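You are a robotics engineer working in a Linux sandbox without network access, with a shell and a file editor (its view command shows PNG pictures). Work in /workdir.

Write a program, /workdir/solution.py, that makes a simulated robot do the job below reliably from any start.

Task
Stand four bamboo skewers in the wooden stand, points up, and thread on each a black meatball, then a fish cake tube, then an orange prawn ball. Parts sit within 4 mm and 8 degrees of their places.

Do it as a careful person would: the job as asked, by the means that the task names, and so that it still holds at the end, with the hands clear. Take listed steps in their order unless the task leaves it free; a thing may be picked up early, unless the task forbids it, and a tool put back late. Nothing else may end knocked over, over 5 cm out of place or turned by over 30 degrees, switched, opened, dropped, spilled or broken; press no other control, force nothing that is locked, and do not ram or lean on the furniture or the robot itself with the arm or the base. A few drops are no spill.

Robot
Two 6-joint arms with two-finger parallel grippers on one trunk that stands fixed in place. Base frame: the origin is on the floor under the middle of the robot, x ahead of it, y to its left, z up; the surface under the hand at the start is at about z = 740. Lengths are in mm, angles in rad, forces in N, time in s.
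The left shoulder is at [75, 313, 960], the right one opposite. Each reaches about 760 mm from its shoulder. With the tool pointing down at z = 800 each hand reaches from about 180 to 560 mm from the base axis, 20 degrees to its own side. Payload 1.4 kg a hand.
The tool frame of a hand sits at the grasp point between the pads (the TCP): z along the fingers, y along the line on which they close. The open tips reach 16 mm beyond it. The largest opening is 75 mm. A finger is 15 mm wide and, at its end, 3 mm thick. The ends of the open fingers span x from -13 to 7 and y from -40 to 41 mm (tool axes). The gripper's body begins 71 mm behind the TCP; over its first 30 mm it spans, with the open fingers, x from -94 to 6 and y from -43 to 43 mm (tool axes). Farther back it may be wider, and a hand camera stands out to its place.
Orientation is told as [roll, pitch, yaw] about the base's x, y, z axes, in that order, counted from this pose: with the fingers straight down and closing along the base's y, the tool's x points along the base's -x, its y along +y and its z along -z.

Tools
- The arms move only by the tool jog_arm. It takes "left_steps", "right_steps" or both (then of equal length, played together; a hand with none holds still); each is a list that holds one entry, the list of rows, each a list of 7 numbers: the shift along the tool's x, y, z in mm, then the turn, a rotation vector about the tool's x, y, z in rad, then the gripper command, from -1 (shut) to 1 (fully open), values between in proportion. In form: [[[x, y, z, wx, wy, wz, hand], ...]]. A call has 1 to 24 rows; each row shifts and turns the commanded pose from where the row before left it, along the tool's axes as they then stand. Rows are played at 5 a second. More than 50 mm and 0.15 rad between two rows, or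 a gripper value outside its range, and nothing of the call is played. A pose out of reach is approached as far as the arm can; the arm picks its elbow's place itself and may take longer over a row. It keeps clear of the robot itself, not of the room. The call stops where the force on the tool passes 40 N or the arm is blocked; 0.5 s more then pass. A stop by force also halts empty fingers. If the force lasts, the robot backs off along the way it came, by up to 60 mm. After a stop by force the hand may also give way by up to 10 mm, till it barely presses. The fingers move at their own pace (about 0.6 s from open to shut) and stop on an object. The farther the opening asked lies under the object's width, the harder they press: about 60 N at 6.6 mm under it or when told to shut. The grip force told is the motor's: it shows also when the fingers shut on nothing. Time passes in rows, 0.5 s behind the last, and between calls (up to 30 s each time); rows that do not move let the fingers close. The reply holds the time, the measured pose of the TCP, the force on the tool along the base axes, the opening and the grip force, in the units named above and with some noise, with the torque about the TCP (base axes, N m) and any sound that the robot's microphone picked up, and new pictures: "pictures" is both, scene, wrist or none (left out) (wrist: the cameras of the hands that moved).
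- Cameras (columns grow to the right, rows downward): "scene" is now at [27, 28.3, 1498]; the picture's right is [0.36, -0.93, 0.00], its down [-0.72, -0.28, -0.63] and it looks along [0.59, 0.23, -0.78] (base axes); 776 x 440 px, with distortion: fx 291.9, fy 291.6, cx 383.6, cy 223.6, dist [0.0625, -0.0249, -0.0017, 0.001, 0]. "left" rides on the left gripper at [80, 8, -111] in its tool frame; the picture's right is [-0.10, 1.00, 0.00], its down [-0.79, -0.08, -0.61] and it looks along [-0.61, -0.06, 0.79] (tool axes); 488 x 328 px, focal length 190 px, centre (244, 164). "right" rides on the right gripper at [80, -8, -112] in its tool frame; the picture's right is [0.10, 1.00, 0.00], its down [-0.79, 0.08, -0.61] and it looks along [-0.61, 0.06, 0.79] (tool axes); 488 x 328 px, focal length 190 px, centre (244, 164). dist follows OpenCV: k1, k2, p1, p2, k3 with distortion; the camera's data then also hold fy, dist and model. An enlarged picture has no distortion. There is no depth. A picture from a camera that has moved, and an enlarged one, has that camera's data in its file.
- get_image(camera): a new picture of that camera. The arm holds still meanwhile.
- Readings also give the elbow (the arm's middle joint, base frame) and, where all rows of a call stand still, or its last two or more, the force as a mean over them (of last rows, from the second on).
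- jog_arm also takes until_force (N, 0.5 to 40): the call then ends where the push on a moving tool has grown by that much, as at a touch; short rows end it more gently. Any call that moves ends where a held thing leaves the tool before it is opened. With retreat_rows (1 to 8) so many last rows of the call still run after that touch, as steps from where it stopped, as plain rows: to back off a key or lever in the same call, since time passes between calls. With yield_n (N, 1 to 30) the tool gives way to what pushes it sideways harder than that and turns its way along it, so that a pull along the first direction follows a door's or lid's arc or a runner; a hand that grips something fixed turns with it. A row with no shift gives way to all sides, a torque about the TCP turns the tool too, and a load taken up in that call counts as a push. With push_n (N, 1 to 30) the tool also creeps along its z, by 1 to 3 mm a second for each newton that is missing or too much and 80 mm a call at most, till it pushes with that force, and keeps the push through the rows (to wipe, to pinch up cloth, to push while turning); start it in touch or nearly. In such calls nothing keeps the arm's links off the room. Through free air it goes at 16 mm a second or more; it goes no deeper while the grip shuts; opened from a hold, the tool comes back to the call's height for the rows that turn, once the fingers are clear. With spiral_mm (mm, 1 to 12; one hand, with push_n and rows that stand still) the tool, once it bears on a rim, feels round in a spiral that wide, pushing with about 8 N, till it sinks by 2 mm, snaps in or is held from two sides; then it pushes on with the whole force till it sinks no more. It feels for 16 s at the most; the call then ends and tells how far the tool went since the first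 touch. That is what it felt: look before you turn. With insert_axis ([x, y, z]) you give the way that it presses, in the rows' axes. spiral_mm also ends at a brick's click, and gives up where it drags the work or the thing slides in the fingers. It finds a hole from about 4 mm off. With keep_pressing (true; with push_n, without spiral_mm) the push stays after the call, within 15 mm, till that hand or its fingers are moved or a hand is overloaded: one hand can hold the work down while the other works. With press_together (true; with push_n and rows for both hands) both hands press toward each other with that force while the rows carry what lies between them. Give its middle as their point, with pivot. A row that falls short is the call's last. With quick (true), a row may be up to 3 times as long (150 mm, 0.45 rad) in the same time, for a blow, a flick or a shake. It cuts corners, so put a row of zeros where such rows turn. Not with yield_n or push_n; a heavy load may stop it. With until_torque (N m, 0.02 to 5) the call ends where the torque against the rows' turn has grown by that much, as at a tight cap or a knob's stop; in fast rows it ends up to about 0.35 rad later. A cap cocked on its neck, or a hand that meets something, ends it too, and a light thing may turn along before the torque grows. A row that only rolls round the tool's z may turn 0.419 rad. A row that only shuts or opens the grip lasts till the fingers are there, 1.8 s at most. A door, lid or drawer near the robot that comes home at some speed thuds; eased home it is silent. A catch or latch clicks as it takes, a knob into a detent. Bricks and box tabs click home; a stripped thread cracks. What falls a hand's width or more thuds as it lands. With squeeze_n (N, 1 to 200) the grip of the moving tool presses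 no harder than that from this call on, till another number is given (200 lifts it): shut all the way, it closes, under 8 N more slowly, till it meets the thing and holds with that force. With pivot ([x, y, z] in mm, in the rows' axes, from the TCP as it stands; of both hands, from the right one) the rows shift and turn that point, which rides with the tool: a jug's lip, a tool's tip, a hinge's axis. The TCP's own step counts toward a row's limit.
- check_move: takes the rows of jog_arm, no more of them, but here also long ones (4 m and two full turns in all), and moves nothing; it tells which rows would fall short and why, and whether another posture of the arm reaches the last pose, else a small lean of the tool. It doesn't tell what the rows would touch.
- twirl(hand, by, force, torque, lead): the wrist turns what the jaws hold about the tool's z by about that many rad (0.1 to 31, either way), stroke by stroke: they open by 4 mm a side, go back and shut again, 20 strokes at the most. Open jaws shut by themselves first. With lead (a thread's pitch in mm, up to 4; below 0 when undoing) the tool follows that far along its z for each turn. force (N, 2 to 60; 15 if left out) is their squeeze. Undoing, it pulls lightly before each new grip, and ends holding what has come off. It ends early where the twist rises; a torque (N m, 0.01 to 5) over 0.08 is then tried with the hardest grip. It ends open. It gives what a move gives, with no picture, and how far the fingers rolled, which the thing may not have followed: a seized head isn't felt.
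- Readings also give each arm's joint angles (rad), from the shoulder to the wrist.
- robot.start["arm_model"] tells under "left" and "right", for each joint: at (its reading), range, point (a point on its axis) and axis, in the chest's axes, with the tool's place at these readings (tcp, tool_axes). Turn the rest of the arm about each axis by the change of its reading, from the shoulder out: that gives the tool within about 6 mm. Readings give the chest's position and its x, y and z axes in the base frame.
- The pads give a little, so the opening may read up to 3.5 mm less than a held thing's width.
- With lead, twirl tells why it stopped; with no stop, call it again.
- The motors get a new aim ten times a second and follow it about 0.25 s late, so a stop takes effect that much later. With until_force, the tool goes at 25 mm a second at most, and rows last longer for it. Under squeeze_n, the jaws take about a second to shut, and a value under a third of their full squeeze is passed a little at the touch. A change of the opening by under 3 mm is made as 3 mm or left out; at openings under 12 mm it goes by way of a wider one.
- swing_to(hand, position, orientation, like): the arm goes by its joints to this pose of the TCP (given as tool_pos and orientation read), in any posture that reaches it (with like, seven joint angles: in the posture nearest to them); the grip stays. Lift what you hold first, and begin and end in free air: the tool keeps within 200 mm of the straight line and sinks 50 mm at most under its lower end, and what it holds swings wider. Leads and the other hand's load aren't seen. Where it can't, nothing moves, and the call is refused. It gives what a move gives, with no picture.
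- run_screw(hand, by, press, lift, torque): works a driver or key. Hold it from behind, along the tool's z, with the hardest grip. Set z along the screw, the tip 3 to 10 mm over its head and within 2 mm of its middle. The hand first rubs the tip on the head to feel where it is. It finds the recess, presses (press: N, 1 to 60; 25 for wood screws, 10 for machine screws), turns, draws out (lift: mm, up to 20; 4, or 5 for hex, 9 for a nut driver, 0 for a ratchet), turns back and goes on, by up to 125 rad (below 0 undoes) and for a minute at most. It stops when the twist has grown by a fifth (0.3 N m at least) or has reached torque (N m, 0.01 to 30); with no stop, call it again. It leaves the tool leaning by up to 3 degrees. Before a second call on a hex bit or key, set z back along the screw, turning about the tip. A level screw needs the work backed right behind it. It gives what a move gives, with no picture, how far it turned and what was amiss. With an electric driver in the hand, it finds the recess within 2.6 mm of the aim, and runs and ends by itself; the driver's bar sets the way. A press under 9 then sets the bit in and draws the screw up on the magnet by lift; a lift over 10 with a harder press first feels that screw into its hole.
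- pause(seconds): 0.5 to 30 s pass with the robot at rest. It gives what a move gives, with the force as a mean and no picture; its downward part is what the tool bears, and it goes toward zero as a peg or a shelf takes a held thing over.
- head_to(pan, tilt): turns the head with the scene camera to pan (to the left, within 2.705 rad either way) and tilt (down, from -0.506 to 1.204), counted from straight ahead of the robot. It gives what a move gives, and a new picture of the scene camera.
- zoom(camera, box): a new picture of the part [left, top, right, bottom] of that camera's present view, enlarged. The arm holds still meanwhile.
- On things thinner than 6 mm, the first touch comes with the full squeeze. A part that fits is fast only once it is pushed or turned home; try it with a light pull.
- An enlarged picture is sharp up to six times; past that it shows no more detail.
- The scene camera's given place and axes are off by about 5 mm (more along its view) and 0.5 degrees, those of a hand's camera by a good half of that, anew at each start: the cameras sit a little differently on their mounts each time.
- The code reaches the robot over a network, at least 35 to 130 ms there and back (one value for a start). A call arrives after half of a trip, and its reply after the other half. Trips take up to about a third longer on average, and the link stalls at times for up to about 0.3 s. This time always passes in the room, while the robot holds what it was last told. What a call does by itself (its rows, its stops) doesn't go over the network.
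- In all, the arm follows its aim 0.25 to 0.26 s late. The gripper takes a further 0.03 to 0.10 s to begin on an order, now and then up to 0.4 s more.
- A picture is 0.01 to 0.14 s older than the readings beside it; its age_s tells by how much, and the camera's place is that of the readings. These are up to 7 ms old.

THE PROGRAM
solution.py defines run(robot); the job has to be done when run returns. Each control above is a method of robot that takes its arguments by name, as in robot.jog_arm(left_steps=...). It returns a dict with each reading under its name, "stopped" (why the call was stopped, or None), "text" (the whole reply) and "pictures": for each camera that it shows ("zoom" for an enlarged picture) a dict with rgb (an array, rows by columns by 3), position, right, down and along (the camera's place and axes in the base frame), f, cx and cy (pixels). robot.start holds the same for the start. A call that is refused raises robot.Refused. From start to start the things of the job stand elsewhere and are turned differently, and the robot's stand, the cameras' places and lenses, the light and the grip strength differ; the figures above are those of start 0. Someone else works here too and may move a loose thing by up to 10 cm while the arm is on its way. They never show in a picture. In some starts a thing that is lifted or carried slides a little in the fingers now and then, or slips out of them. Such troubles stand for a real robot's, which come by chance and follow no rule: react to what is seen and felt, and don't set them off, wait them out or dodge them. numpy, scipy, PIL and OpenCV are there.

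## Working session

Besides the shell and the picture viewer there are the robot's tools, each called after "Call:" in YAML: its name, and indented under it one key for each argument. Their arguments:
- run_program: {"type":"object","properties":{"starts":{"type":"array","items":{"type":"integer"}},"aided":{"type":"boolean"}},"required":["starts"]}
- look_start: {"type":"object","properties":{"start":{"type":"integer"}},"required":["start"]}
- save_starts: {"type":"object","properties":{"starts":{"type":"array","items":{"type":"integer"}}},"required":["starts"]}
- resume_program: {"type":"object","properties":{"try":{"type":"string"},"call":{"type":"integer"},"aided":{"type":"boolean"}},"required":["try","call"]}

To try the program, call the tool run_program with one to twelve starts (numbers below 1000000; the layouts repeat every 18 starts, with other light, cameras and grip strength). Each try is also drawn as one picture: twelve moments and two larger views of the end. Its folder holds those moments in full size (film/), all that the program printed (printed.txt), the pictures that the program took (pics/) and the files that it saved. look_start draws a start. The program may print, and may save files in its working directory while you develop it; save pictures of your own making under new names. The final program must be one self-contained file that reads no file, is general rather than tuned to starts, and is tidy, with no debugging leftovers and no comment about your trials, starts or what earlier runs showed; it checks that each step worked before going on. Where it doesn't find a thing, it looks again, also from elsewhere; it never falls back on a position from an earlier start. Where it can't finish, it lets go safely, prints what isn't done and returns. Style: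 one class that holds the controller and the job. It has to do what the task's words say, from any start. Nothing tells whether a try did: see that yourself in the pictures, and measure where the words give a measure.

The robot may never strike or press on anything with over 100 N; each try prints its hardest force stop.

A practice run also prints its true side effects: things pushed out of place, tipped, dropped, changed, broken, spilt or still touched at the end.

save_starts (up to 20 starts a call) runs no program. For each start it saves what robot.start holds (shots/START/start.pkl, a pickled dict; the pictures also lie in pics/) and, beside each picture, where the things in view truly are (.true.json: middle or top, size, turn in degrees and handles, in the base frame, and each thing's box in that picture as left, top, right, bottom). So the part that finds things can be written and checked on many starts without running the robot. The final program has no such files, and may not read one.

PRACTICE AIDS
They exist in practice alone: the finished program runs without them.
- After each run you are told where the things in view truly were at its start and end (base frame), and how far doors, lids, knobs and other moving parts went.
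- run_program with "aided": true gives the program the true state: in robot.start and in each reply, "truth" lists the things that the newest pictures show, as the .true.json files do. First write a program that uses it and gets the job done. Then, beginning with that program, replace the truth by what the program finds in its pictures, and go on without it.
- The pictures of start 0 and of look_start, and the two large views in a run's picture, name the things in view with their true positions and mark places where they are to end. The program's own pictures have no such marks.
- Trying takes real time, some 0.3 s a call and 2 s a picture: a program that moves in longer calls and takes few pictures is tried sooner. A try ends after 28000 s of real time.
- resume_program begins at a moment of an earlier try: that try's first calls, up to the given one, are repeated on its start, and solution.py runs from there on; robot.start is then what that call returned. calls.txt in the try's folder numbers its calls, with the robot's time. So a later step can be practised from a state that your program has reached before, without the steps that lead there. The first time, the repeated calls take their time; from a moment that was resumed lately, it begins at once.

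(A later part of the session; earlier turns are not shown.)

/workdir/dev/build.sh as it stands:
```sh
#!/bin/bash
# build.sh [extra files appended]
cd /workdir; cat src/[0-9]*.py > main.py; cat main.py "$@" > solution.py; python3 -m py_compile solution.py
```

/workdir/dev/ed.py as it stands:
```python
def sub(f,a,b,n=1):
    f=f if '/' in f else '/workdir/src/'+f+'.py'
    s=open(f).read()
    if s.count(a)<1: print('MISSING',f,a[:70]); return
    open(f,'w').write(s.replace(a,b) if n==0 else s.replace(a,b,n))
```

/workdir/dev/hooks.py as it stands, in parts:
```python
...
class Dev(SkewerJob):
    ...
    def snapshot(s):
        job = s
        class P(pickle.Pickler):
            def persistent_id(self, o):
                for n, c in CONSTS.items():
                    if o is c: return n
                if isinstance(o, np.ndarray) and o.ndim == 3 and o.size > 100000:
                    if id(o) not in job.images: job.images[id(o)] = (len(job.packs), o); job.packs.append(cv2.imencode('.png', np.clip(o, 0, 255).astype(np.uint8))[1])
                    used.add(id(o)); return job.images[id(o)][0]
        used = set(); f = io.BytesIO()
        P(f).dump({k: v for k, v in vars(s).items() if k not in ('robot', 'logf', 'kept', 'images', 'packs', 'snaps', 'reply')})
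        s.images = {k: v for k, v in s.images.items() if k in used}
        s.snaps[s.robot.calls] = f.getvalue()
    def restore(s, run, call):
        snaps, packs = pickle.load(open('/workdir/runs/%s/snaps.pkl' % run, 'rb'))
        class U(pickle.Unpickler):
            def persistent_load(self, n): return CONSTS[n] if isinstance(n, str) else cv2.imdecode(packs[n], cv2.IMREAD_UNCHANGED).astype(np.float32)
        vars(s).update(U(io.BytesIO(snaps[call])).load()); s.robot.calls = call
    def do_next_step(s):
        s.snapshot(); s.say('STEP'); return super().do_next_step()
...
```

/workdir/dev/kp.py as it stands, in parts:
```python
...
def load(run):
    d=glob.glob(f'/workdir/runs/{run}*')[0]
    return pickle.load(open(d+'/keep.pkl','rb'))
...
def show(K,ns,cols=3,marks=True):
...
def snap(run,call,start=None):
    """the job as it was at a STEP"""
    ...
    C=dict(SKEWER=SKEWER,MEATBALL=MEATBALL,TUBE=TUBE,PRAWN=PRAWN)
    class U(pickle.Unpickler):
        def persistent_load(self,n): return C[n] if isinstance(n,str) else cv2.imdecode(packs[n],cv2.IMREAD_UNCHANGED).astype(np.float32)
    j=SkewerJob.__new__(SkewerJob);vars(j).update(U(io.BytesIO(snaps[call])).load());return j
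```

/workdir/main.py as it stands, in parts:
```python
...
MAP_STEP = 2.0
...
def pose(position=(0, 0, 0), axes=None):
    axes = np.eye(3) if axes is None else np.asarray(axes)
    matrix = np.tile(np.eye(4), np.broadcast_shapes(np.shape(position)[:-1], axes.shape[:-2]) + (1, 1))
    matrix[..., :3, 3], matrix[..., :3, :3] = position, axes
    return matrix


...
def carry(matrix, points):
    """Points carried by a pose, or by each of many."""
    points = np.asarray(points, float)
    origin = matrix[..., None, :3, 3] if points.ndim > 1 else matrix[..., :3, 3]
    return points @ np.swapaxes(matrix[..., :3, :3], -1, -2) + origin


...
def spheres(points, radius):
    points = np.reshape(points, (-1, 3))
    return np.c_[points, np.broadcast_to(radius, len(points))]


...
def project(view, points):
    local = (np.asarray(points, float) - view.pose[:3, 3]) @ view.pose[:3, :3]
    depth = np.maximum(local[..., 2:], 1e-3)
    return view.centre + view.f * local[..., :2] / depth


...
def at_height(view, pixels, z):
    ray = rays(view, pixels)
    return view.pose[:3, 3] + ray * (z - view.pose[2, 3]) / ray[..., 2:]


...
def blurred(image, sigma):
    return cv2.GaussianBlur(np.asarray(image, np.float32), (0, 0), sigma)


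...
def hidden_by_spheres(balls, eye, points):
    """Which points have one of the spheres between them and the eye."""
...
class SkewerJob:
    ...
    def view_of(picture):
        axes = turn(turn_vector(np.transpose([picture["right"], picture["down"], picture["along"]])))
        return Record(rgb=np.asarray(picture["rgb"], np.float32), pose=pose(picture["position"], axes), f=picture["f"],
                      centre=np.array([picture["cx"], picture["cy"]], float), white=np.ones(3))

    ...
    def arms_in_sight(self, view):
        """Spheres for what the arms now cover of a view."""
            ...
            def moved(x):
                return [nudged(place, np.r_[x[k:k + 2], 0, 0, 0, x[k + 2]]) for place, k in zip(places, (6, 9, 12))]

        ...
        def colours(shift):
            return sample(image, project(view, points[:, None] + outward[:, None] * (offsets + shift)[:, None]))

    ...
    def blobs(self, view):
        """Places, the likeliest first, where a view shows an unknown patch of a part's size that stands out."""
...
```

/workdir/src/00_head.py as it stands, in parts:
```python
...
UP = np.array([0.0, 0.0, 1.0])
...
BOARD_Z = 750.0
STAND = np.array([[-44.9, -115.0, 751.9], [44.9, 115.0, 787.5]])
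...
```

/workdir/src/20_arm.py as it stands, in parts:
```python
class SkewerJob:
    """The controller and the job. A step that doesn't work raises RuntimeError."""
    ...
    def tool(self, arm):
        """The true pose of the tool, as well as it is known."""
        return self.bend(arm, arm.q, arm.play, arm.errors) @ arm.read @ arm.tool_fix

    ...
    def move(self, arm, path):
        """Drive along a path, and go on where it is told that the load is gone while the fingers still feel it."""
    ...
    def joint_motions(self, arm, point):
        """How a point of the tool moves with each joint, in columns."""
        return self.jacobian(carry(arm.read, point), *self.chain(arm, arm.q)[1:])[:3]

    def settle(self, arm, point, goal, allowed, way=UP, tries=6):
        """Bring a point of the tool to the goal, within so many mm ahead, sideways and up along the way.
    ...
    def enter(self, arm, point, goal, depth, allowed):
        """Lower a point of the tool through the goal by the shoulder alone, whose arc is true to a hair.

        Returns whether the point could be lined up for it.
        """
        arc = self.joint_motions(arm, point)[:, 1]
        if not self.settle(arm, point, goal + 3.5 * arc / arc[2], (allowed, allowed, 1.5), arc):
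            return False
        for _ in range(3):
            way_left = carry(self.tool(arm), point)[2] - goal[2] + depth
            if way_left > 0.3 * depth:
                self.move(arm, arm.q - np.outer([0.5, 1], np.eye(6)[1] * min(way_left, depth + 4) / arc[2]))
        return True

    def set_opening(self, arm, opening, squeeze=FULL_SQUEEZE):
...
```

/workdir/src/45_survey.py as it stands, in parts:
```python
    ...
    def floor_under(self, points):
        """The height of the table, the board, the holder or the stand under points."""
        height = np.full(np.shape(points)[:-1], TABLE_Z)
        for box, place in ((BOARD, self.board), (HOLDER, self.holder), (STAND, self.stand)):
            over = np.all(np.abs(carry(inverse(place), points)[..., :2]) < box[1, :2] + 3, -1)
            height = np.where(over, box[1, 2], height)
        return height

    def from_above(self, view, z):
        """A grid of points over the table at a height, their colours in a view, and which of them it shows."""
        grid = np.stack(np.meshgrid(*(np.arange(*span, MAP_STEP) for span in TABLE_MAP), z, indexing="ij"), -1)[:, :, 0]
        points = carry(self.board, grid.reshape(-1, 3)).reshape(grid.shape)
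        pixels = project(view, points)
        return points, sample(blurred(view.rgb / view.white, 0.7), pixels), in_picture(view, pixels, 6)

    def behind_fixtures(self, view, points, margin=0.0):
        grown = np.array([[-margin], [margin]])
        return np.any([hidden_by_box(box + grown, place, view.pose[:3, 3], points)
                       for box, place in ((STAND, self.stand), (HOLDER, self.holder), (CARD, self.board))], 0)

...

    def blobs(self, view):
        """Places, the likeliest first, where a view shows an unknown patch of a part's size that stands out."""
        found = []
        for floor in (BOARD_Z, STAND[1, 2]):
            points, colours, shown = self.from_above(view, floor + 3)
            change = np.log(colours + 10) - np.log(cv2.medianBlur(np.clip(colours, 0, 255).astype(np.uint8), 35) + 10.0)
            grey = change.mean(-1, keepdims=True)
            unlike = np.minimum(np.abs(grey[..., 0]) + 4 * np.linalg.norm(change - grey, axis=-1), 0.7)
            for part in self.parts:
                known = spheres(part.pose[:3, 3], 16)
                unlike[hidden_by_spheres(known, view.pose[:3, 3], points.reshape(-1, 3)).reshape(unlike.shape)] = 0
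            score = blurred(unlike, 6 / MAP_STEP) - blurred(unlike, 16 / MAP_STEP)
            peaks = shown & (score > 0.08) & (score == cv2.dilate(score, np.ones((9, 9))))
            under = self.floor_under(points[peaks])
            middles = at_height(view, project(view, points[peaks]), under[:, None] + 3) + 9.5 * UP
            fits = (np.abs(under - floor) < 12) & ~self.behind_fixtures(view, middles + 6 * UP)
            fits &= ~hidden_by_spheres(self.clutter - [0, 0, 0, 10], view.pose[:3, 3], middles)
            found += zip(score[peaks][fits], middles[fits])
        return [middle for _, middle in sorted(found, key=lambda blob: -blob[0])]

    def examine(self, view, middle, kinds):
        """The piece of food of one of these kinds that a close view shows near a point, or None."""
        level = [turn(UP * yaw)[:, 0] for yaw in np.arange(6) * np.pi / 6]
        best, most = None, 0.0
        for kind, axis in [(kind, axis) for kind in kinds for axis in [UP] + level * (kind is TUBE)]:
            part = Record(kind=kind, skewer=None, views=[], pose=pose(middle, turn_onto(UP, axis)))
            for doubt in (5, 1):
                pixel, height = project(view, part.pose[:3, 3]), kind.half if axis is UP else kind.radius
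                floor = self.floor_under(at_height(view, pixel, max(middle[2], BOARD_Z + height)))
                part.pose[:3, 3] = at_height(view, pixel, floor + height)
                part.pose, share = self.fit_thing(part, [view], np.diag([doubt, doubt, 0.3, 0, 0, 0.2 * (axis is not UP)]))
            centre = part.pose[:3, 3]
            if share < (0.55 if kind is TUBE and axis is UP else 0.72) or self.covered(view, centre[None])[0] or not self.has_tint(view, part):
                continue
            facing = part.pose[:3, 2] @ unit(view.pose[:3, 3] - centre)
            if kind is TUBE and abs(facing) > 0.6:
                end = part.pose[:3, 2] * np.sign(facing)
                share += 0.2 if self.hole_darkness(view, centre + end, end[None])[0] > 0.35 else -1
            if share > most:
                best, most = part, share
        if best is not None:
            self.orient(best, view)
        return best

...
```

View /tmp/m.png

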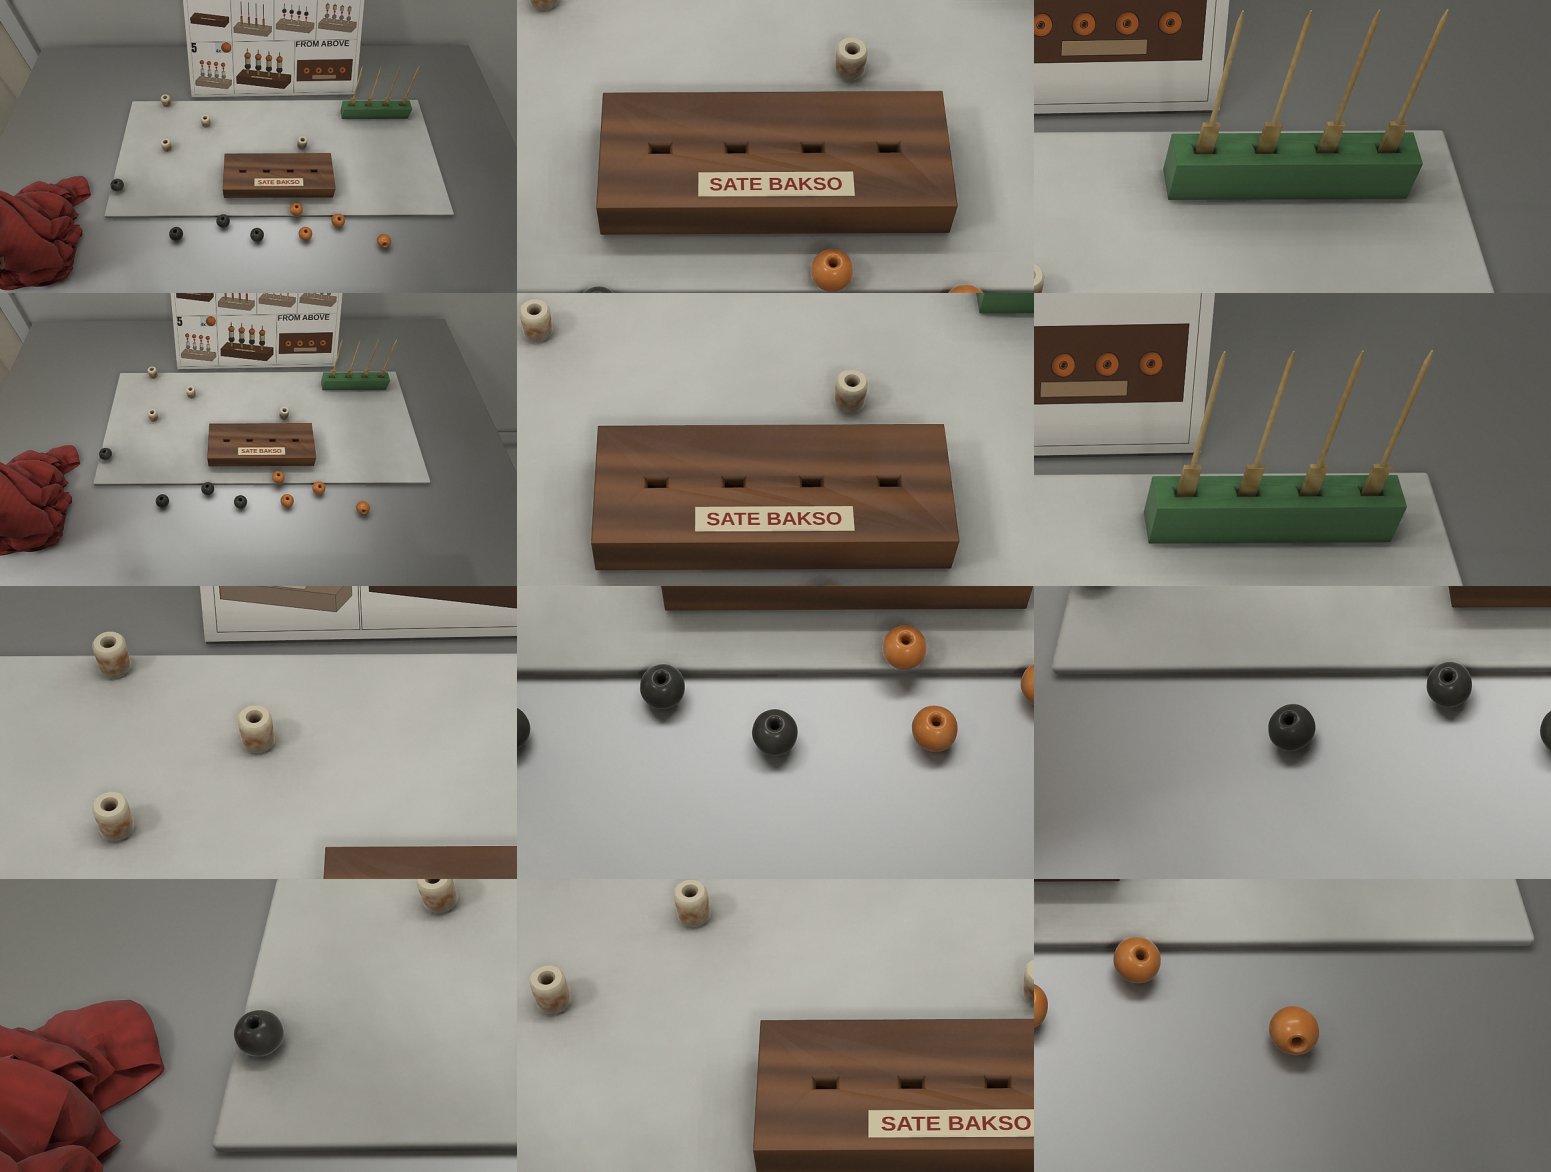

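```bash
cd /workdir && cat > /tmp/t.py <<'E'
import sys; sys.path.insert(0,'/workdir/dev')
from kp import *
import json
d=glob.glob('/workdir/runs/031_start50*')[0]
snaps,_=pickle.load(open(d+'/snaps.pkl','rb')); c=sorted(snaps)[0]; print(c)
j=snap('031_start50',c)
def sv(n):
    m=json.load(open(d+'/pics/%03d_zoom.json'%n)); m['rgb']=cv2.imread(d+'/pics/%03d_zoom.png'%n)[...,::-1]
    v=j.view_of(m); v.pose=v.pose@j.scene_fix; v.white=j.scene.white; v.arms=j.arms_in_sight(v); return v
w=sv(8)
print(np.array(j.blobs(w))[:24])
j.parts=[]
print(np.array(j.blobs(w))[:24])
print(j.clutter[np.linalg.norm(j.clutter[:,:2]-[396,-72],axis=1)<150])
E
python3 /tmp/t.py
```

```text
18Traceback (most recent call last):
  File "/tmp/t.py", line 6, in <module>
    j=snap('031_start50',c)
  File "/workdir/dev/kp.py", line 53, in snap
    j=SkewerJob.__new__(SkewerJob);vars(j).update(U(io.BytesIO(snaps[call])).load());return j
                                                  ~~~~~~~~~~~~~~~~~~~~~~~~~~~~~~~^^
AttributeError: Can't get attribute 'Refused' on <module '__main__' from '/tmp/t.py'>
```

```bash
cd /workdir && python3 - <<'E'
import sys; sys.path.insert(0,'dev')
from ed import sub
sub('dev/kp.py',"    class U(pickle.Unpickler):\n","    class U(pickle.Unpickler):\n        def find_class(self,m,n): return KeyboardInterrupt if n=='Refused' else super().find_class(m,n)\n")
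sub('dev/hooks.py',"'snaps', 'reply')","'snaps', 'reply', 'troubles')")
sub('dev/hooks.py',"s.robot.calls = call\n","s.robot.calls = call; s.troubles = (RuntimeError, ValueError, s.robot.Refused)\n")
E
python3 /tmp/t.py
```

```text
18
[[ 531.18   71.37  762.2 ]
 [ 504.98   67.3   800.  ]
 [ 531.5  -150.72  762.2 ]
 [ 505.29 -142.7   800.  ]
 [ 545.4   -72.67  762.2 ]
 [ 720.28  -20.66  752.5 ]
 [ 718.04  123.24  752.5 ]
 [ 720.38  -89.57  752.5 ]
 [ 720.16   60.41  752.5 ]
 [ 720.32  -47.01  752.5 ]
 [ 718.    153.64  752.5 ]
 [ 720.21   27.98  752.5 ]
 [ 720.45 -132.14  752.5 ]
 [ 545.46 -116.68  762.2 ]
 [ 330.86  165.23  752.5 ]
 [ 722.51 -160.51  752.5 ]
 [ 519.18  -66.68  800.  ]
 [ 661.19 -343.34  798.2 ]
 [ 693.88 -360.56  762.2 ]
 [ 327.04    7.13  752.5 ]
 [ 393.8  -385.02  762.2 ]
 [ 326.51  365.87  752.5 ]
 [ 692.89  311.71  762.2 ]
 [ 357.34   74.06  752.5 ]]
[[ 627.13  129.54  762.2 ]
 [ 556.98  213.47  762.2 ]
 [ 343.26    7.15  752.5 ]
 [ 343.02  169.3   752.5 ]
 [ 458.8   309.36  762.2 ]
 [ 531.18   71.37  762.2 ]
 [ 504.98   67.3   800.  ]
 [ 331.47 -244.19  752.5 ]
 [ 531.5  -150.72  762.2 ]
 [ 505.29 -142.7   800.  ]
 [ 341.37  -88.11  752.5 ]
 [ 693.    233.68  762.2 ]
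 [ 377.61   78.14  752.5 ]
 [ 721.92  242.82  752.5 ]
 [ 369.85 -159.    752.5 ]
 [ 563.44  -94.65  762.2 ]
 [ 720.28  -20.66  752.5 ]
 [ 718.04  123.24  752.5 ]
 [ 720.38  -89.57  752.5 ]
 [ 720.16   60.41  752.5 ]
 [ 720.32  -47.01  752.5 ]
 [ 718.    153.64  752.5 ]
 [ 720.21   27.98  752.5 ]
 [ 720.45 -132.14  752.5 ]]
[]
```

```bash
cd /workdir && cat > dev/blobt.py <<'E'
import sys; sys.path.insert(0,'/workdir/dev')
from kp import *
import json,os
def cases(prefixes):
  for d in sorted(sum([glob.glob(f'/workdir/runs/{p}*') for p in prefixes],[])):
    run=d.split('/')[-1]
    snaps,_=pickle.load(open(d+'/snaps.pkl','rb')); c=sorted(snaps)[0]
    j=snap(run,c)
    ws=[]
    for f in sorted(glob.glob(d+'/pics/0[01]*_zoom.json'))[:12]:
        m=json.load(open(f))
        if m['f']<700 and m['position'][2]>1300: ws.append((f,m))
    f,m=ws[-1]; m['rgb']=cv2.imread(f[:-4]+'png')[...,::-1]
    v=j.view_of(m); v.pose=v.pose@j.scene_fix; v.white=j.scene.white; v.arms=j.arms_in_sight(v)
    K=load(run); k=next(k for k in K if k['W'] is not None and len(k['truth'])>10)
    T=[carry(k['W'],t['centre']) for t in K[0]['truth'] if 'centre' in t and any(n in t['name'] for n in ('meatball','tube','prawn'))]
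    yield run,j,v,np.array(T)
if __name__=='__main__':
  pk='/tmp/blobcases.pkl'
  if not os.path.exists(pk):
    C=[]
    for run,j,v,T in cases(['028','029','030','031']):
        j.troubles=None
        for a in j.arms: a.whole=None; a.finger_views=[]
        j.parts=[]; j.skewers=[]; v.rgb=v.rgb.astype(np.uint8); j.scene.rgb=None
        C.append((run,vars(j),v,T))
    pickle.dump(C,open(pk,'wb'))
  worst=[]
  for run,jv,v,T in pickle.load(open(pk,'rb')):
    j=SkewerJob.__new__(SkewerJob); vars(j).update(jv); v.rgb=v.rgb.astype(np.float32)
    B=np.array(j.blobs(v)); D=cdist(T,B)
    ranks=[int(np.flatnonzero(d<12)[0]) if d.min()<12 else 99 for d in D]
    worst.append(max(ranks))
    print(run,len(T),len(B),sorted(ranks)[-4:],'off %.1f'%D.min(1).max(),T[np.argmax(ranks)].round())
  print(sorted(worst))
E
python3 dev/blobt.py
```

```text
028_start26 12 64 [12, 13, 14, 17] off 11.8 [424. -92. 762.]
028_start28 12 67 [13, 14, 23, 37] off 10.6 [398.  65. 762.]
028_start29 12 66 [12, 13, 14, 15] off 11.5 [375. -63. 752.]
028_start30 12 67 [10, 11, 12, 15] off 11.6 [510. -93. 762.]
028_start31 12 62 [12, 13, 14, 15] off 11.5 [483. -42. 762.]
028_start32 12 67 [12, 14, 24, 99] off 13.6 [394. -70. 762.]
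029_start33 12 62 [13, 14, 15, 99] off 13.2 [ 528. -324.  762.]
029_start35 12 58 [10, 11, 14, 99] off 17.9 [364. -97. 753.]
029_start36 12 67 [12, 13, 14, 15] off 11.9 [371. -75. 752.]
029_start40 12 73 [12, 13, 14, 15] off 11.8 [ 373. -275.  752.]
029_start42 12 61 [12, 13, 14, 15] off 9.8 [699.  38. 763.]
029_start45 12 61 [12, 13, 14, 15] off 11.9 [696.  88. 763.]
030_start37 12 70 [12, 13, 14, 15] off 8.9 [567.   4. 763.]
030_start38 12 66 [12, 13, 14, 15] off 11.2 [ 390. -216.  762.]
030_start39 12 64 [12, 13, 14, 15] off 10.5 [391.  98. 762.]
030_start41 12 68 [12, 13, 14, 15] off 9.3 [364. -88. 752.]
030_start43 12 63 [12, 13, 14, 15] off 9.9 [ 368. -185.  752.]
030_start44 12 66 [13, 15, 20, 99] off 12.1 [ 537. -188.  762.]
031_start46 12 63 [12, 13, 99, 99] off 13.1 [393. -28. 762.]
031_start47 12 63 [13, 14, 16, 99] off 13.3 [533. 361. 762.]
031_start48 12 76 [10, 11, 12, 15] off 10.9 [505. -89. 762.]
031_start49 12 63 [11, 13, 14, 15] off 11.9 [485. -44. 762.]
031_start50 12 68 [12, 14, 15, 99] off 13.7 [396. -72. 762.]
031_start51 12 63 [13, 14, 15, 99] off 14.8 [ 534. -325.  762.]
[15, 15, 15, 15, 15, 15, 15, 15, 15, 15, 15, 15, 15, 15, 17, 37, 99, 99, 99, 99, 99, 99, 99, 99]
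```

```bash
cd /workdir && python3 - <<'E'
import sys; sys.path.insert(0,'dev')
from ed import sub
sub('src/45_survey.py','''            points, colours, shown = self.from_above(view, floor + 3)
            change = np.log(colours + 10) - np.log(cv2.medianBlur(np.clip(colours, 0, 255).astype(np.uint8), 35) + 10.0)
            grey = change.mean(-1, keepdims=True)
            unlike = np.minimum(np.abs(grey[..., 0]) + 4 * np.linalg.norm(change - grey, axis=-1), 0.7)
''','''            points, colours, shown = self.from_above(view, floor + 3)
            under = self.floor_under(points)
            shown &= (np.abs(under - floor) < 12) & ~self.behind_fixtures(view, points, 2)
            if not shown.any():
                continue
            colours[~shown] = np.median(colours[shown & (under == under[shown].max())], 0)
            background = cv2.medianBlur(np.clip(colours, 0, 255).astype(np.uint8), 35)
            change = np.log((colours + 10) / (background + 10.0))
            grey = change.mean(-1, keepdims=True)
            unlike = shown * np.minimum(np.abs(grey[..., 0]) + 4 * np.linalg.norm(change - grey, axis=-1), 0.7)
''')
sub('src/45_survey.py','''            under = self.floor_under(points[peaks])
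            middles = at_height(view, project(view, points[peaks]), under[:, None] + 3) + 9.5 * UP
            fits = (np.abs(under - floor) < 12) & ~self.behind_fixtures(view, middles + 6 * UP)
            fits &= ~hidden_by_spheres(self.clutter - [0, 0, 0, 10], view.pose[:3, 3], middles)
''','''            middles = at_height(view, project(view, points[peaks]), under[peaks, None] + 3) + 9.5 * UP
            fits = ~hidden_by_spheres(self.clutter - [0, 0, 0, 10], view.pose[:3, 3], middles)
''')
E
dev/build.sh dev/hooks.py; python3 dev/blobt.py
```

```text
028_start26 12 75 [8, 12, 20, 21] off 11.8 [694. 204. 763.]
028_start28 12 77 [12, 15, 29, 99] off 18.5 [398.  65. 762.]
028_start29 12 82 [9, 10, 12, 16] off 11.5 [375. -63. 752.]
028_start30 12 77 [8, 9, 10, 14] off 10.9 [510. -93. 762.]
028_start31 12 80 [9, 10, 11, 22] off 11.5 [483. -42. 762.]
028_start32 12 81 [8, 12, 16, 99] off 17.9 [394. -70. 762.]
029_start33 12 72 [9, 10, 11, 99] off 13.2 [ 528. -324.  762.]
029_start35 12 73 [8, 9, 14, 99] off 17.9 [364. -97. 753.]
029_start36 12 79 [9, 13, 15, 24] off 11.9 [371. -75. 752.]
029_start40 12 79 [8, 9, 10, 13] off 11.8 [ 373. -275.  752.]
029_start42 12 77 [8, 9, 11, 15] off 9.8 [699.  38. 763.]
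029_start45 12 78 [8, 9, 12, 13] off 10.8 [694. -44. 763.]
030_start37 12 74 [9, 10, 11, 15] off 8.9 [ 391. -111.  762.]
030_start38 12 73 [8, 11, 12, 16] off 11.2 [ 390. -216.  762.]
030_start39 12 77 [8, 9, 13, 18] off 10.5 [391.  98. 762.]
030_start41 12 83 [8, 9, 10, 12] off 9.3 [364. -88. 752.]
030_start43 12 75 [9, 10, 11, 14] off 9.9 [ 368. -185.  752.]
030_start44 12 75 [10, 19, 25, 99] off 12.1 [ 537. -188.  762.]
031_start46 12 74 [9, 13, 26, 28] off 11.8 [394.  67. 762.]
031_start47 12 84 [10, 14, 18, 99] off 13.3 [533. 361. 762.]
031_start48 12 89 [8, 10, 11, 99] off 13.0 [505. -89. 762.]
031_start49 12 84 [9, 10, 11, 14] off 11.9 [485. -44. 762.]
031_start50 12 76 [8, 9, 12, 99] off 12.3 [396. -72. 762.]
031_start51 12 72 [9, 10, 11, 99] off 14.8 [ 534. -325.  762.]
[12, 13, 13, 14, 14, 14, 15, 15, 16, 16, 18, 21, 22, 24, 28, 99, 99, 99, 99, 99, 99, 99, 99, 99]
```

```bash
cd /workdir && cat > /tmp/b2.py <<'E'
import sys; sys.path.insert(0,'/workdir/dev')
from kp import *
C=pickle.load(open('/tmp/blobcases.pkl','rb'))
def blobs(self, view, h, dk, gain, cap, chroma, s1, s2, show=None):
        found = []
        for floor in (BOARD_Z, STAND[1, 2]):
            points, colours, shown = self.from_above(view, floor + h)
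            under = self.floor_under(points)
            shown &= (np.abs(under - floor) < 12) & ~self.behind_fixtures(view, points, 2)
            colours[~shown] = np.median(colours[shown & (under == under[shown].max())], 0)
            background = cv2.medianBlur(np.clip(colours, 0, 255).astype(np.uint8), 35)
            change = np.log((colours + 10) / (background + 10.0))
            grey = change.mean(-1, keepdims=True)
            g=grey[...,0]
            unlike = shown * np.minimum(np.maximum(g,0)+gain*np.maximum(-g-dk,0) + chroma * np.linalg.norm(change - grey, axis=-1), cap)
            score = blurred(unlike, s1 / MAP_STEP) - blurred(unlike, s2 / MAP_STEP)
            if show is not None and floor==BOARD_Z: show.append(np.hstack([np.clip(colours[::-1,::-1],0,255),np.repeat(np.clip(unlike[::-1,::-1,None]/cap*255,0,255),3,2)]))
            peaks = shown & (score > 0.04) & (score == cv2.dilate(score, np.ones((9, 9))))
            middles = at_height(view, project(view, points[peaks]), under[peaks, None] + h) + (12.5-h) * UP
            fits = ~hidden_by_spheres(self.clutter - [0, 0, 0, 10], view.pose[:3, 3], middles)
            found += zip(score[peaks][fits], middles[fits])
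        return [middle for _, middle in sorted(found, key=lambda blob: -blob[0])]
def ev(*a):
    R,O=[],[]
    for run,jv,v,T in C:
        j=SkewerJob.__new__(SkewerJob); vars(j).update(jv); v=Record(**vars(v)); v.rgb=v.rgb.astype(np.float32)
        B=np.array(blobs(j,v,*a)); D=cdist(T,B)
        R.append(max(int(np.flatnonzero(d<15)[0]) if d.min()<15 else 99 for d in D)); O+=list(D.min(1))
    print(a,sorted(R)[-12:],np.percentile(O,[50,90,99,100]).round(1))
if __name__=='__main__':
  ev(3,0,1,.7,4,6,16)
  for h in (8,12):
    for dk,gain in ((0.25,1.5),(0.4,2)):
        for cap,ch in ((.7,4),(.4,4),(.4,6)): ev(h,dk,gain,cap,ch,6,16)
E
python3 /tmp/b2.py
```

```text
(3, 0, 1, 0.7, 4, 6, 16) [16, 18, 18, 21, 22, 24, 25, 28, 48, 99, 99, 99] [ 3.4  9.9 15.2 18.5]
(8, 0.25, 1.5, 0.7, 4, 6, 16) [11, 11, 12, 12, 12, 18, 18, 26, 28, 32, 35, 53] [ 3.8  6.   9.7 11.8]
(8, 0.25, 1.5, 0.4, 4, 6, 16) [30, 31, 31, 34, 37, 39, 45, 47, 75, 96, 99, 99] [ 4.7  7.6 14.6 17.9]
(8, 0.25, 1.5, 0.4, 6, 6, 16) [38, 38, 38, 44, 51, 73, 78, 99, 99, 99, 99, 99] [ 5.5  9.1 16.6 27.6]
(8, 0.4, 2, 0.7, 4, 6, 16) [11, 11, 11, 12, 13, 15, 17, 17, 20, 22, 22, 24] [3.2 5.5 6.8 9.6]
(8, 0.4, 2, 0.4, 4, 6, 16) [24, 26, 32, 33, 34, 35, 43, 66, 66, 68, 72, 99] [ 3.3  5.9 10.4 19.7]
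(8, 0.4, 2, 0.4, 6, 6, 16) [34, 36, 39, 45, 48, 71, 73, 76, 99, 99, 99, 99] [ 3.8  7.5 20.5 23.7]
(12, 0.25, 1.5, 0.7, 4, 6, 16) [11, 11, 12, 12, 13, 18, 20, 30, 34, 34, 39, 56] [ 4.3  9.3 11.2 13.1]
(12, 0.25, 1.5, 0.4, 4, 6, 16) [32, 33, 34, 37, 38, 40, 51, 99, 99, 99, 99, 99] [ 6.4  9.8 16.  20.9]
(12, 0.25, 1.5, 0.4, 6, 6, 16) [38, 39, 44, 52, 57, 77, 80, 99, 99, 99, 99, 99] [ 6.7 10.4 17.8 30.5]
(12, 0.4, 2, 0.7, 4, 6, 16) [11, 11, 11, 11, 11, 17, 19, 20, 24, 27, 29, 45] [ 3.3  8.8 10.1 10.8]
(12, 0.4, 2, 0.4, 4, 6, 16) [24, 26, 32, 34, 35, 36, 47, 70, 71, 75, 86, 93] [ 4.8  7.7 13.  13.8]
(12, 0.4, 2, 0.4, 6, 6, 16) [36, 36, 36, 51, 54, 75, 78, 79, 99, 99, 99, 101] [ 5.3  8.9 15.3 25. ]
```

```bash
cd /workdir && cat > /tmp/b3.py <<'E'
exec(open('/tmp/b2.py').read().split("if __name__")[0])
for h in (8,):
  for dk,gain in ((0.4,2),(0.5,3)):
    for cap,ch in ((.7,4),(1.0,4),(1.0,6),(1.5,6)):
        for s in ((6,16),(5,12)): ev(h,dk,gain,cap,ch,*s)
S=[]
for run,jv,v,T in C[-2:]:
    j=SkewerJob.__new__(SkewerJob); vars(j).update(jv); v.rgb=v.rgb.astype(np.float32)
    blobs(j,v,8,.4,2,1.0,4,6,16,S)
cv2.imwrite('/tmp/m.png',np.vstack(S)[...,::-1])
E
python3 /tmp/b3.py
```

```text
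(8, 0.4, 2, 0.7, 4, 6, 16) [11, 11, 11, 12, 13, 15, 17, 17, 20, 22, 22, 24] [3.2 5.5 6.8 9.6]
(8, 0.4, 2, 0.7, 4, 5, 12) [20, 21, 23, 24, 29, 30, 32, 41, 42, 44, 47, 63] [ 6.5  8.5 11.1 11.8]
(8, 0.4, 2, 1.0, 4, 6, 16) [11, 13, 14, 14, 15, 15, 16, 16, 16, 16, 18, 18] [3.  6.4 8.  9.6]
(8, 0.4, 2, 1.0, 4, 5, 12) [17, 18, 18, 19, 19, 20, 23, 24, 27, 28, 32, 34] [ 6.3  7.7 10.  10.3]
(8, 0.4, 2, 1.0, 6, 6, 16) [11, 11, 12, 12, 12, 16, 16, 18, 19, 20, 20, 22] [3.1 5.5 7.6 9.6]
(8, 0.4, 2, 1.0, 6, 5, 12) [20, 23, 23, 23, 26, 27, 28, 33, 34, 38, 39, 46] [ 6.2  8.  10.9 11.2]
(8, 0.4, 2, 1.5, 6, 6, 16) [13, 13, 15, 15, 16, 16, 18, 20, 20, 23, 25, 29] [3.5 6.3 8.6 9.6]
(8, 0.4, 2, 1.5, 6, 5, 12) [21, 23, 27, 27, 28, 28, 29, 29, 30, 31, 32, 37] [ 5.9  7.7  9.6 10.3]
(8, 0.5, 3, 0.7, 4, 6, 16) [11, 11, 12, 12, 12, 15, 15, 18, 20, 20, 20, 20] [ 3.   5.3  6.7 13. ]
(8, 0.5, 3, 0.7, 4, 5, 12) [20, 20, 22, 23, 27, 28, 31, 39, 40, 42, 43, 54] [ 5.9  8.1 10.9 11.8]
(8, 0.5, 3, 1.0, 4, 6, 16) [11, 13, 13, 14, 15, 15, 15, 15, 16, 16, 18, 19] [2.9 6.3 7.9 9.6]
(8, 0.5, 3, 1.0, 4, 5, 12) [15, 16, 18, 18, 19, 19, 23, 25, 27, 29, 31, 33] [ 5.9  7.7 10.  10.3]
(8, 0.5, 3, 1.0, 6, 6, 16) [11, 11, 11, 13, 13, 14, 15, 18, 18, 19, 19, 20] [3.  5.2 7.2 9.6]
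(8, 0.5, 3, 1.0, 6, 5, 12) [21, 21, 22, 23, 25, 28, 28, 33, 33, 38, 39, 44] [ 5.9  7.9 10.9 11.2]
(8, 0.5, 3, 1.5, 6, 6, 16) [13, 14, 14, 15, 15, 16, 16, 17, 19, 20, 20, 28] [3.3 6.  9.1 9.6]
(8, 0.5, 3, 1.5, 6, 5, 12) [19, 22, 23, 23, 24, 26, 26, 26, 27, 28, 29, 32] [ 5.8  7.7  9.9 10.3][ WARN:0@122.330] global loadsave.cpp:1063 imwrite_ Unsupported depth image for selected encoder is fallbacked to CV_8U.
```

View /tmp/m.png

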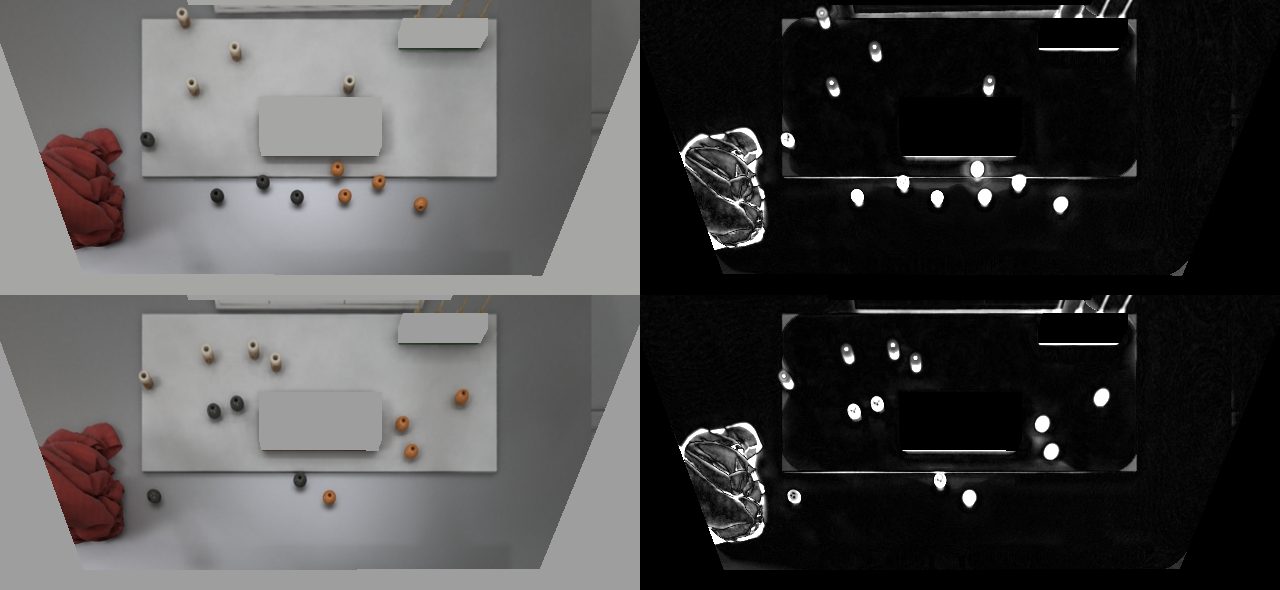

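```bash
cd /workdir && python3 - <<'E'
import sys,re; sys.path.insert(0,'dev')
from ed import sub
s=open('src/45_survey.py').read()
a=s.index('    def blobs(self, view):'); b=s.index('    def examine(')
s=s[:a]+'''    def blobs(self, view):
        """Places, the likeliest first, where a view shows an unknown patch of a part's size that is no shadow."""
        eye, found = view.pose[:3, 3], []
        known = spheres([part.pose[:3, 3] for part in self.parts], 16)
        for floor in (BOARD_Z, STAND[1, 2]):
            points, colours, shown = self.from_above(view, floor + 8)
            under = self.floor_under(points)
            shown &= (np.abs(under - floor) < 12) & ~self.behind_fixtures(view, points, 5)
            shown[shown] = ~hidden_by_spheres(known, eye, points[shown])
            if not shown.any():
                continue
            colours[~shown] = np.median(colours[shown & (under == under[shown].max())], 0)
            change = np.log((colours + 10) / (cv2.medianBlur(np.clip(colours, 0, 255).astype(np.uint8), 35) + 10.0))
            grey = change.mean(-1)
            tinted = np.linalg.norm(change - grey[..., None], axis=-1)
            unlike = shown * np.minimum(np.maximum(grey, 0) + 2.5 * np.maximum(-grey - 0.45, 0) + 5 * tinted, 1)
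            score = blurred(unlike, 6 / MAP_STEP) - blurred(unlike, 16 / MAP_STEP)
            peaks = shown & (score > 0.06) & (score == cv2.dilate(score, np.ones((9, 9))))
            middles = at_height(view, project(view, points[peaks]), under[peaks, None] + 8) + 4.5 * UP
            free = ~hidden_by_spheres(self.clutter - [0, 0, 0, 10], eye, middles)
            found += zip(score[peaks][free], middles[free])
        return [middle for _, middle in sorted(found, key=lambda blob: -blob[0])]

'''+s[b:]
open('src/45_survey.py','w').write(s)

sub('src/20_arm.py','''        arc = self.joint_motions(arm, point)[:, 1]
        if not self.settle(arm, point, goal + 3.5 * arc / arc[2], (allowed, allowed, 1.5), arc):
            return False
        for _ in range(3):
            way_left = carry(self.tool(arm), point)[2] - goal[2] + depth
            if way_left > 0.3 * depth:
                self.move(arm, arm.q - np.outer([0.5, 1], np.eye(6)[1] * min(way_left, depth + 4) / arc[2]))
''','''        arc = self.joint_motions(arm, point)[:, 1]
        self.settle(arm, point, goal + 11 * arc / arc[2], (2 * allowed, 2 * allowed, 3), arc, tries=2)
        if not self.settle(arm, point, goal + 6 * arc / arc[2], (allowed, allowed, 2), arc):
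            return False
        for _ in range(3):
            way_left = carry(self.tool(arm), point)[2] - goal[2] + depth
            if way_left > 0.3 * depth:
                self.move(arm, arm.q - np.outer([0.5, 1], np.eye(6)[1] * min(way_left, depth + 7) / arc[2]))
''')
E
dev/build.sh dev/hooks.py; python3 dev/blobt.py | tail -25
cat > dev/shares.py <<'E'
import sys,re,glob,numpy as np,collections
S=collections.defaultdict(list)
for d in sorted(sum([glob.glob(f'/workdir/runs/{r}*') for r in sys.argv[1:]],[])):
    L=open(d+'/log.txt').read().splitlines();ctx=''
    for i,l in enumerate(L):
        if re.search(r' (sight_threading|insert_skewer|fetch_food|seat|set_down|let_go|survey|fetch_skewer|inspect) ?',l): ctx=l.split()[2]
        m=re.search(r'fit#(\d+) (\w+).* share (\S+) moved.*est-true \[(.*?)\] tilt (\S+)/(\S+)',l)
        if m and ctx in('sight_threading','seat','set_down','insert_skewer','fetch_food'):
            e=np.linalg.norm([float(x) for x in m[4].split()]); t=float(m[6]); t=abs(min(t,180-t)-float(m[5]))
            S[ctx,m[2],e<2.5 and (t<8 or m[2]!='fish')].append((float(m[3]),d[-11:],m[1]))
for k in sorted(S): print(k,len(S[k]),np.percentile([x[0] for x in S[k]],[0,1,5,50,100]).round(2),sorted(S[k])[:2])
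E
python3 dev/shares.py 028 029 030 031
```

```text
028_start26 12 70 [8, 9, 10, 11] off 7.2 [388. 314. 762.]
028_start28 12 71 [8, 9, 11, 14] off 5.5 [368. 310. 752.]
028_start29 12 69 [8, 9, 10, 11] off 5.7 [698. 352. 763.]
028_start30 12 70 [8, 9, 10, 11] off 6.6 [657. 396. 763.]
028_start31 12 66 [8, 9, 10, 11] off 6.4 [371. 155. 752.]
028_start32 12 65 [8, 9, 10, 15] off 6.0 [394. -70. 762.]
029_start33 12 78 [8, 9, 10, 11] off 5.6 [370.  -2. 752.]
029_start35 12 72 [8, 9, 16, 17] off 5.9 [364. -97. 753.]
029_start36 12 73 [8, 9, 10, 11] off 5.8 [371. -75. 752.]
029_start40 12 70 [8, 9, 10, 11] off 5.5 [596. 302. 763.]
029_start42 12 75 [8, 9, 10, 11] off 6.1 [699.  38. 763.]
029_start45 12 75 [8, 9, 10, 11] off 5.7 [696.  88. 763.]
030_start37 12 74 [8, 9, 10, 11] off 5.7 [446. 402. 762.]
030_start38 12 66 [8, 9, 10, 11] off 5.6 [352. 283. 752.]
030_start39 12 75 [8, 9, 10, 17] off 9.6 [391.  98. 762.]
030_start41 12 73 [8, 9, 10, 11] off 5.4 [639. 383. 763.]
030_start43 12 82 [8, 9, 10, 11] off 5.3 [500. 397. 762.]
030_start44 12 71 [8, 9, 10, 11] off 6.0 [704. 377. 763.]
031_start46 12 76 [8, 9, 10, 13] off 5.6 [394.  67. 762.]
031_start47 12 70 [8, 9, 11, 12] off 5.9 [354. 292. 752.]
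031_start48 12 73 [8, 9, 10, 11] off 6.3 [650. 400. 763.]
031_start49 12 68 [8, 9, 10, 11] off 5.8 [686. 199. 763.]
031_start50 12 73 [8, 9, 10, 15] off 7.7 [396. -72. 762.]
031_start51 12 69 [8, 9, 10, 14] off 5.9 [346. 291. 753.]
[11, 11, 11, 11, 11, 11, 11, 11, 11, 11, 11, 11, 11, 11, 11, 11, 12, 13, 14, 14, 15, 15, 17, 17]
('fetch_food', 'fish', np.False_) 13 [0.32 0.37 0.57 0.94 1.  ] [(0.32, '028_start26', '171'), (0.73, '030_start41', '197')]
('fetch_food', 'fish', True) 281 [0.67 0.72 0.81 0.95 1.  ] [(0.67, '028_start31', '159'), (0.69, '028_start32', '241')]
('fetch_food', 'meatball', np.False_) 17 [0.   0.   0.   0.95 1.  ] [(0.0, '029_start33', '121'), (0.0, '030_start43', '116')]
('fetch_food', 'meatball', True) 350 [0.76 0.8  0.85 0.96 1.  ] [(0.76, '030_start44', '87'), (0.78, '029_start45', '134')]
('fetch_food', 'prawn', np.False_) 6 [0.   0.03 0.16 0.8  0.93] [(0.0, '031_start49', '246'), (0.65, '029_start35', '226')]
('fetch_food', 'prawn', True) 323 [0.58 0.69 0.77 0.91 1.  ] [(0.58, '029_start36', '214'), (0.67, '031_start47', '285')]
('insert_skewer', 'skewer', np.False_) 27 [0.58 0.59 0.63 0.91 0.97] [(0.58, '031_start46', '49'), (0.62, '031_start46', '47')]
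('insert_skewer', 'skewer', True) 251 [0.77 0.84 0.87 0.94 0.98] [(0.77, '031_start47', '58'), (0.84, '029_start40', '85')]
('seat', 'fish', np.False_) 6 [0.85 0.85 0.85 0.9  0.97] [(0.85, '029_start35', '203'), (0.86, '029_start35', '187')]
('seat', 'fish', True) 93 [0.62 0.62 0.69 0.89 0.99] [(0.62, '029_start36', '190'), (0.62, '029_start36', '191')]
('seat', 'meatball', np.False_) 7 [0.72 0.72 0.72 0.79 0.91] [(0.72, '029_start35', '136'), (0.73, '030_start41', '122')]
('seat', 'meatball', True) 103 [0.53 0.58 0.64 0.75 0.9 ] [(0.53, '029_start45', '143'), (0.58, '031_start46', '127')]
('seat', 'prawn', True) 102 [0.64 0.66 0.68 0.86 0.98] [(0.64, '030_start38', '213'), (0.66, '028_start31', '219')]
('set_down', 'fish', np.False_) 2 [0.46 0.46 0.47 0.57 0.69] [(0.46, '031_start48', '255'), (0.69, '031_start48', '256')]
('set_down', 'meatball', np.False_) 2 [0.9  0.9  0.9  0.94 0.97] [(0.9, '028_start30', '23'), (0.97, '029_start33', '25')]
('set_down', 'meatball', True) 19 [0.76 0.78 0.85 0.96 1.  ] [(0.76, '031_start47', '187'), (0.86, '030_start43', '23')]
('set_down', 'prawn', np.False_) 2 [0.71 0.71 0.71 0.73 0.75] [(0.71, '029_start35', '37'), (0.75, '028_start32', '23')]
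('set_down', 'prawn', True) 10 [0.78 0.78 0.79 0.96 1.  ] [(0.78, '031_start48', '37'), (0.81, '031_start50', '23')]
('sight_threading', 'fish', np.False_) 27 [0.35 0.36 0.38 0.58 0.95] [(0.35, '031_start48', '223'), (0.38, '031_start48', '209')]
('sight_threading', 'fish', True) 193 [0.63 0.64 0.68 0.85 1.  ] [(0.63, '028_start31', '182'), (0.63, '028_start31', '183')]
('sight_threading', 'meatball', np.False_) 14 [0.79 0.8  0.82 0.88 0.97] [(0.79, '030_start41', '119'), (0.83, '030_start41', '116')]
('sight_threading', 'meatball', True) 192 [0.59 0.6  0.67 0.86 0.97] [(0.59, '030_start38', '105'), (0.6, '029_start42', '122')]
('sight_threading', 'prawn', True) 204 [0.67 0.68 0.75 0.91 1.  ] [(0.67, '030_start38', '204'), (0.67, '030_start38', '205')]
('sight_threading', 'skewer', np.False_) 24 [0.97 0.97 0.97 0.99 1.  ] [(0.97, '029_start35', '134'), (0.97, '029_start35', '217')]
('sight_threading', 'skewer', True) 573 [0.81 0.9  0.94 0.99 1.  ] [(0.81, '030_start37', '227'), (0.84, '031_start46', '273')]
```

```bash
cd /workdir && grep -B22 -A32 'fit#47 ' runs/031_start46*/log.txt | grep -v 'drive\|settle\|= True' | cut -c1-190; python3 dev/kp.py 031_start46 47 49 51
```

```text
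 184.7 c145   fit#42 skewer share 0.93 moved [ 0.36  0.18 -0.46] [-0.83  0.54 -0.  ] est-true [ 0.8  1.3 -0.6] tilt 1.1/0.0
 184.7 c145   close_on right skewer[ 655.9 -194.1  759.4] [ 0.  0. 88.] array
 184.7 c145    glide right P[ 652.4 -197.7  853.9] z[ 0.58  0.58 -0.57]
 187.4 c147    look#43 right True [-0.42 -0.43  0.32] [-0.09 -0.05 -0.03]
 187.4 c148    fit#44 skewer share 0.95 moved [ 0.38  0.62 -0.33] [-1.03  0.88 -0.  ] est-true [ 2.3  3.3 -1. ] tilt 2.5/0.0
 191.9 c151    opening right 0.0 (15.0,) -> 2.5 18.9 
 191.9 c151   glide right P[ 654.3 -195.8  892.2] z[ 0.58  0.58 -0.57] 8
 194.1 c152  STEP
 194.1 c152  insert_skewer right P[471.9  91.  762. ] z[0. 0. 1.]
 194.1 c152   travel right P[466.9  86.1 902.9] z[ 0.59  0.6  -0.54]
 198.5 c153   watch left
 198.5 c153   glide right P[466.9  86.1 888.9] z[ 0.59  0.6  -0.54] 7
 200.7 c155   look#45 right True [-0.37  0.02 -0.09] [-0.08 -0.02 -0.01]
 200.7 c157   fit#46 skewer share 0.64 moved [-1.86 -2.18  0.11] [-1.84  1.48 -4.71] est-true [ 2.5  2.6 -0.5] tilt 2.8/2.0
 200.7 c157   fit#47 skewer share 0.62 moved [-1.97 -2.33  0.39] [ -2.05   1.44 -10.35] est-true [ 2.5  2.5 -0.2] tilt 2.9/2.0
 200.7 c157   glide right P[466.8  85.1 888.5] z[ 0.56  0.66 -0.5 ] 7
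 203.9 c159   look#48 right True [ 0.2  -0.14 -0.18] [ 0.02 -0.01 -0.01]
 203.9 c161   fit#49 skewer share 0.58 moved [ 0.27  0.42 -0.27] [-0.33  0.16 -3.09] est-true [ 2.2  2.9 -1. ] tilt 0.7/5.0
 203.9 c161   fit#50 skewer share 0.94 moved [2.48 3.18 0.64] [ 3.7  -3.36  3.26] est-true [-0.   0.4 -0.3] tilt 4.8/5.0
 203.9 c161   glide right P[469.3  88.  888.6] z[ 0.56  0.59 -0.58] 7
 207.2 c163   look#51 right True [-0.02 -0.08  0.09] [ 0.02 -0.02 -0.02]
 207.2 c165   fit#52 skewer share 0.91 moved [-0.15 -0.02  0.13] [ 0.02 -0.05 -0.3 ] est-true [-0.1  0.5 -0.2] tilt 0.0/0.0
 207.2 c165   enter right [71.67  0.05 55.29] [471.9   91.04 787.5 ] 6 0.70
 212.3 c169   look#53 right True [ 0.16  0.16 -0.04] [-0.01 -0.08 -0.04]
 212.3 c171   fit#54 skewer share 0.97 moved [ 0.58  0.45 -0.59] [ 0.25 -0.39 -1.8 ] est-true [ 0.5  0.5 -0.5] tilt 0.7/1.0
 212.3 c171   glide right P[469.6  88.  864. ] z[ 0.53  0.61 -0.58] 4
 214.3 c172   glide right P[469.6  88.  855. ] z[ 0.53  0.61 -0.58] 4
 215.7 c173   let_go right
 216.7 c174    opening right 16.0 () -> 15.5 0.1 
 216.7 c174   glide right P[443.2  57.9 853. ] z[ 0.53  0.61 -0.58] 8
 219.4 c176   look#55 right True [ 0.21  0.36 -0.26] [0.01 0.06 0.01]
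 219.4 c178   fit#56 skewer share 0.93 moved [-0.17  0.41 -0.41] [-0.13  0.02  0.05] est-true [ 0.8  0.6 -0.4] tilt 0.1/0.0
 219.4 c178  STEP
 219.4 c178  fetch_skewer
```

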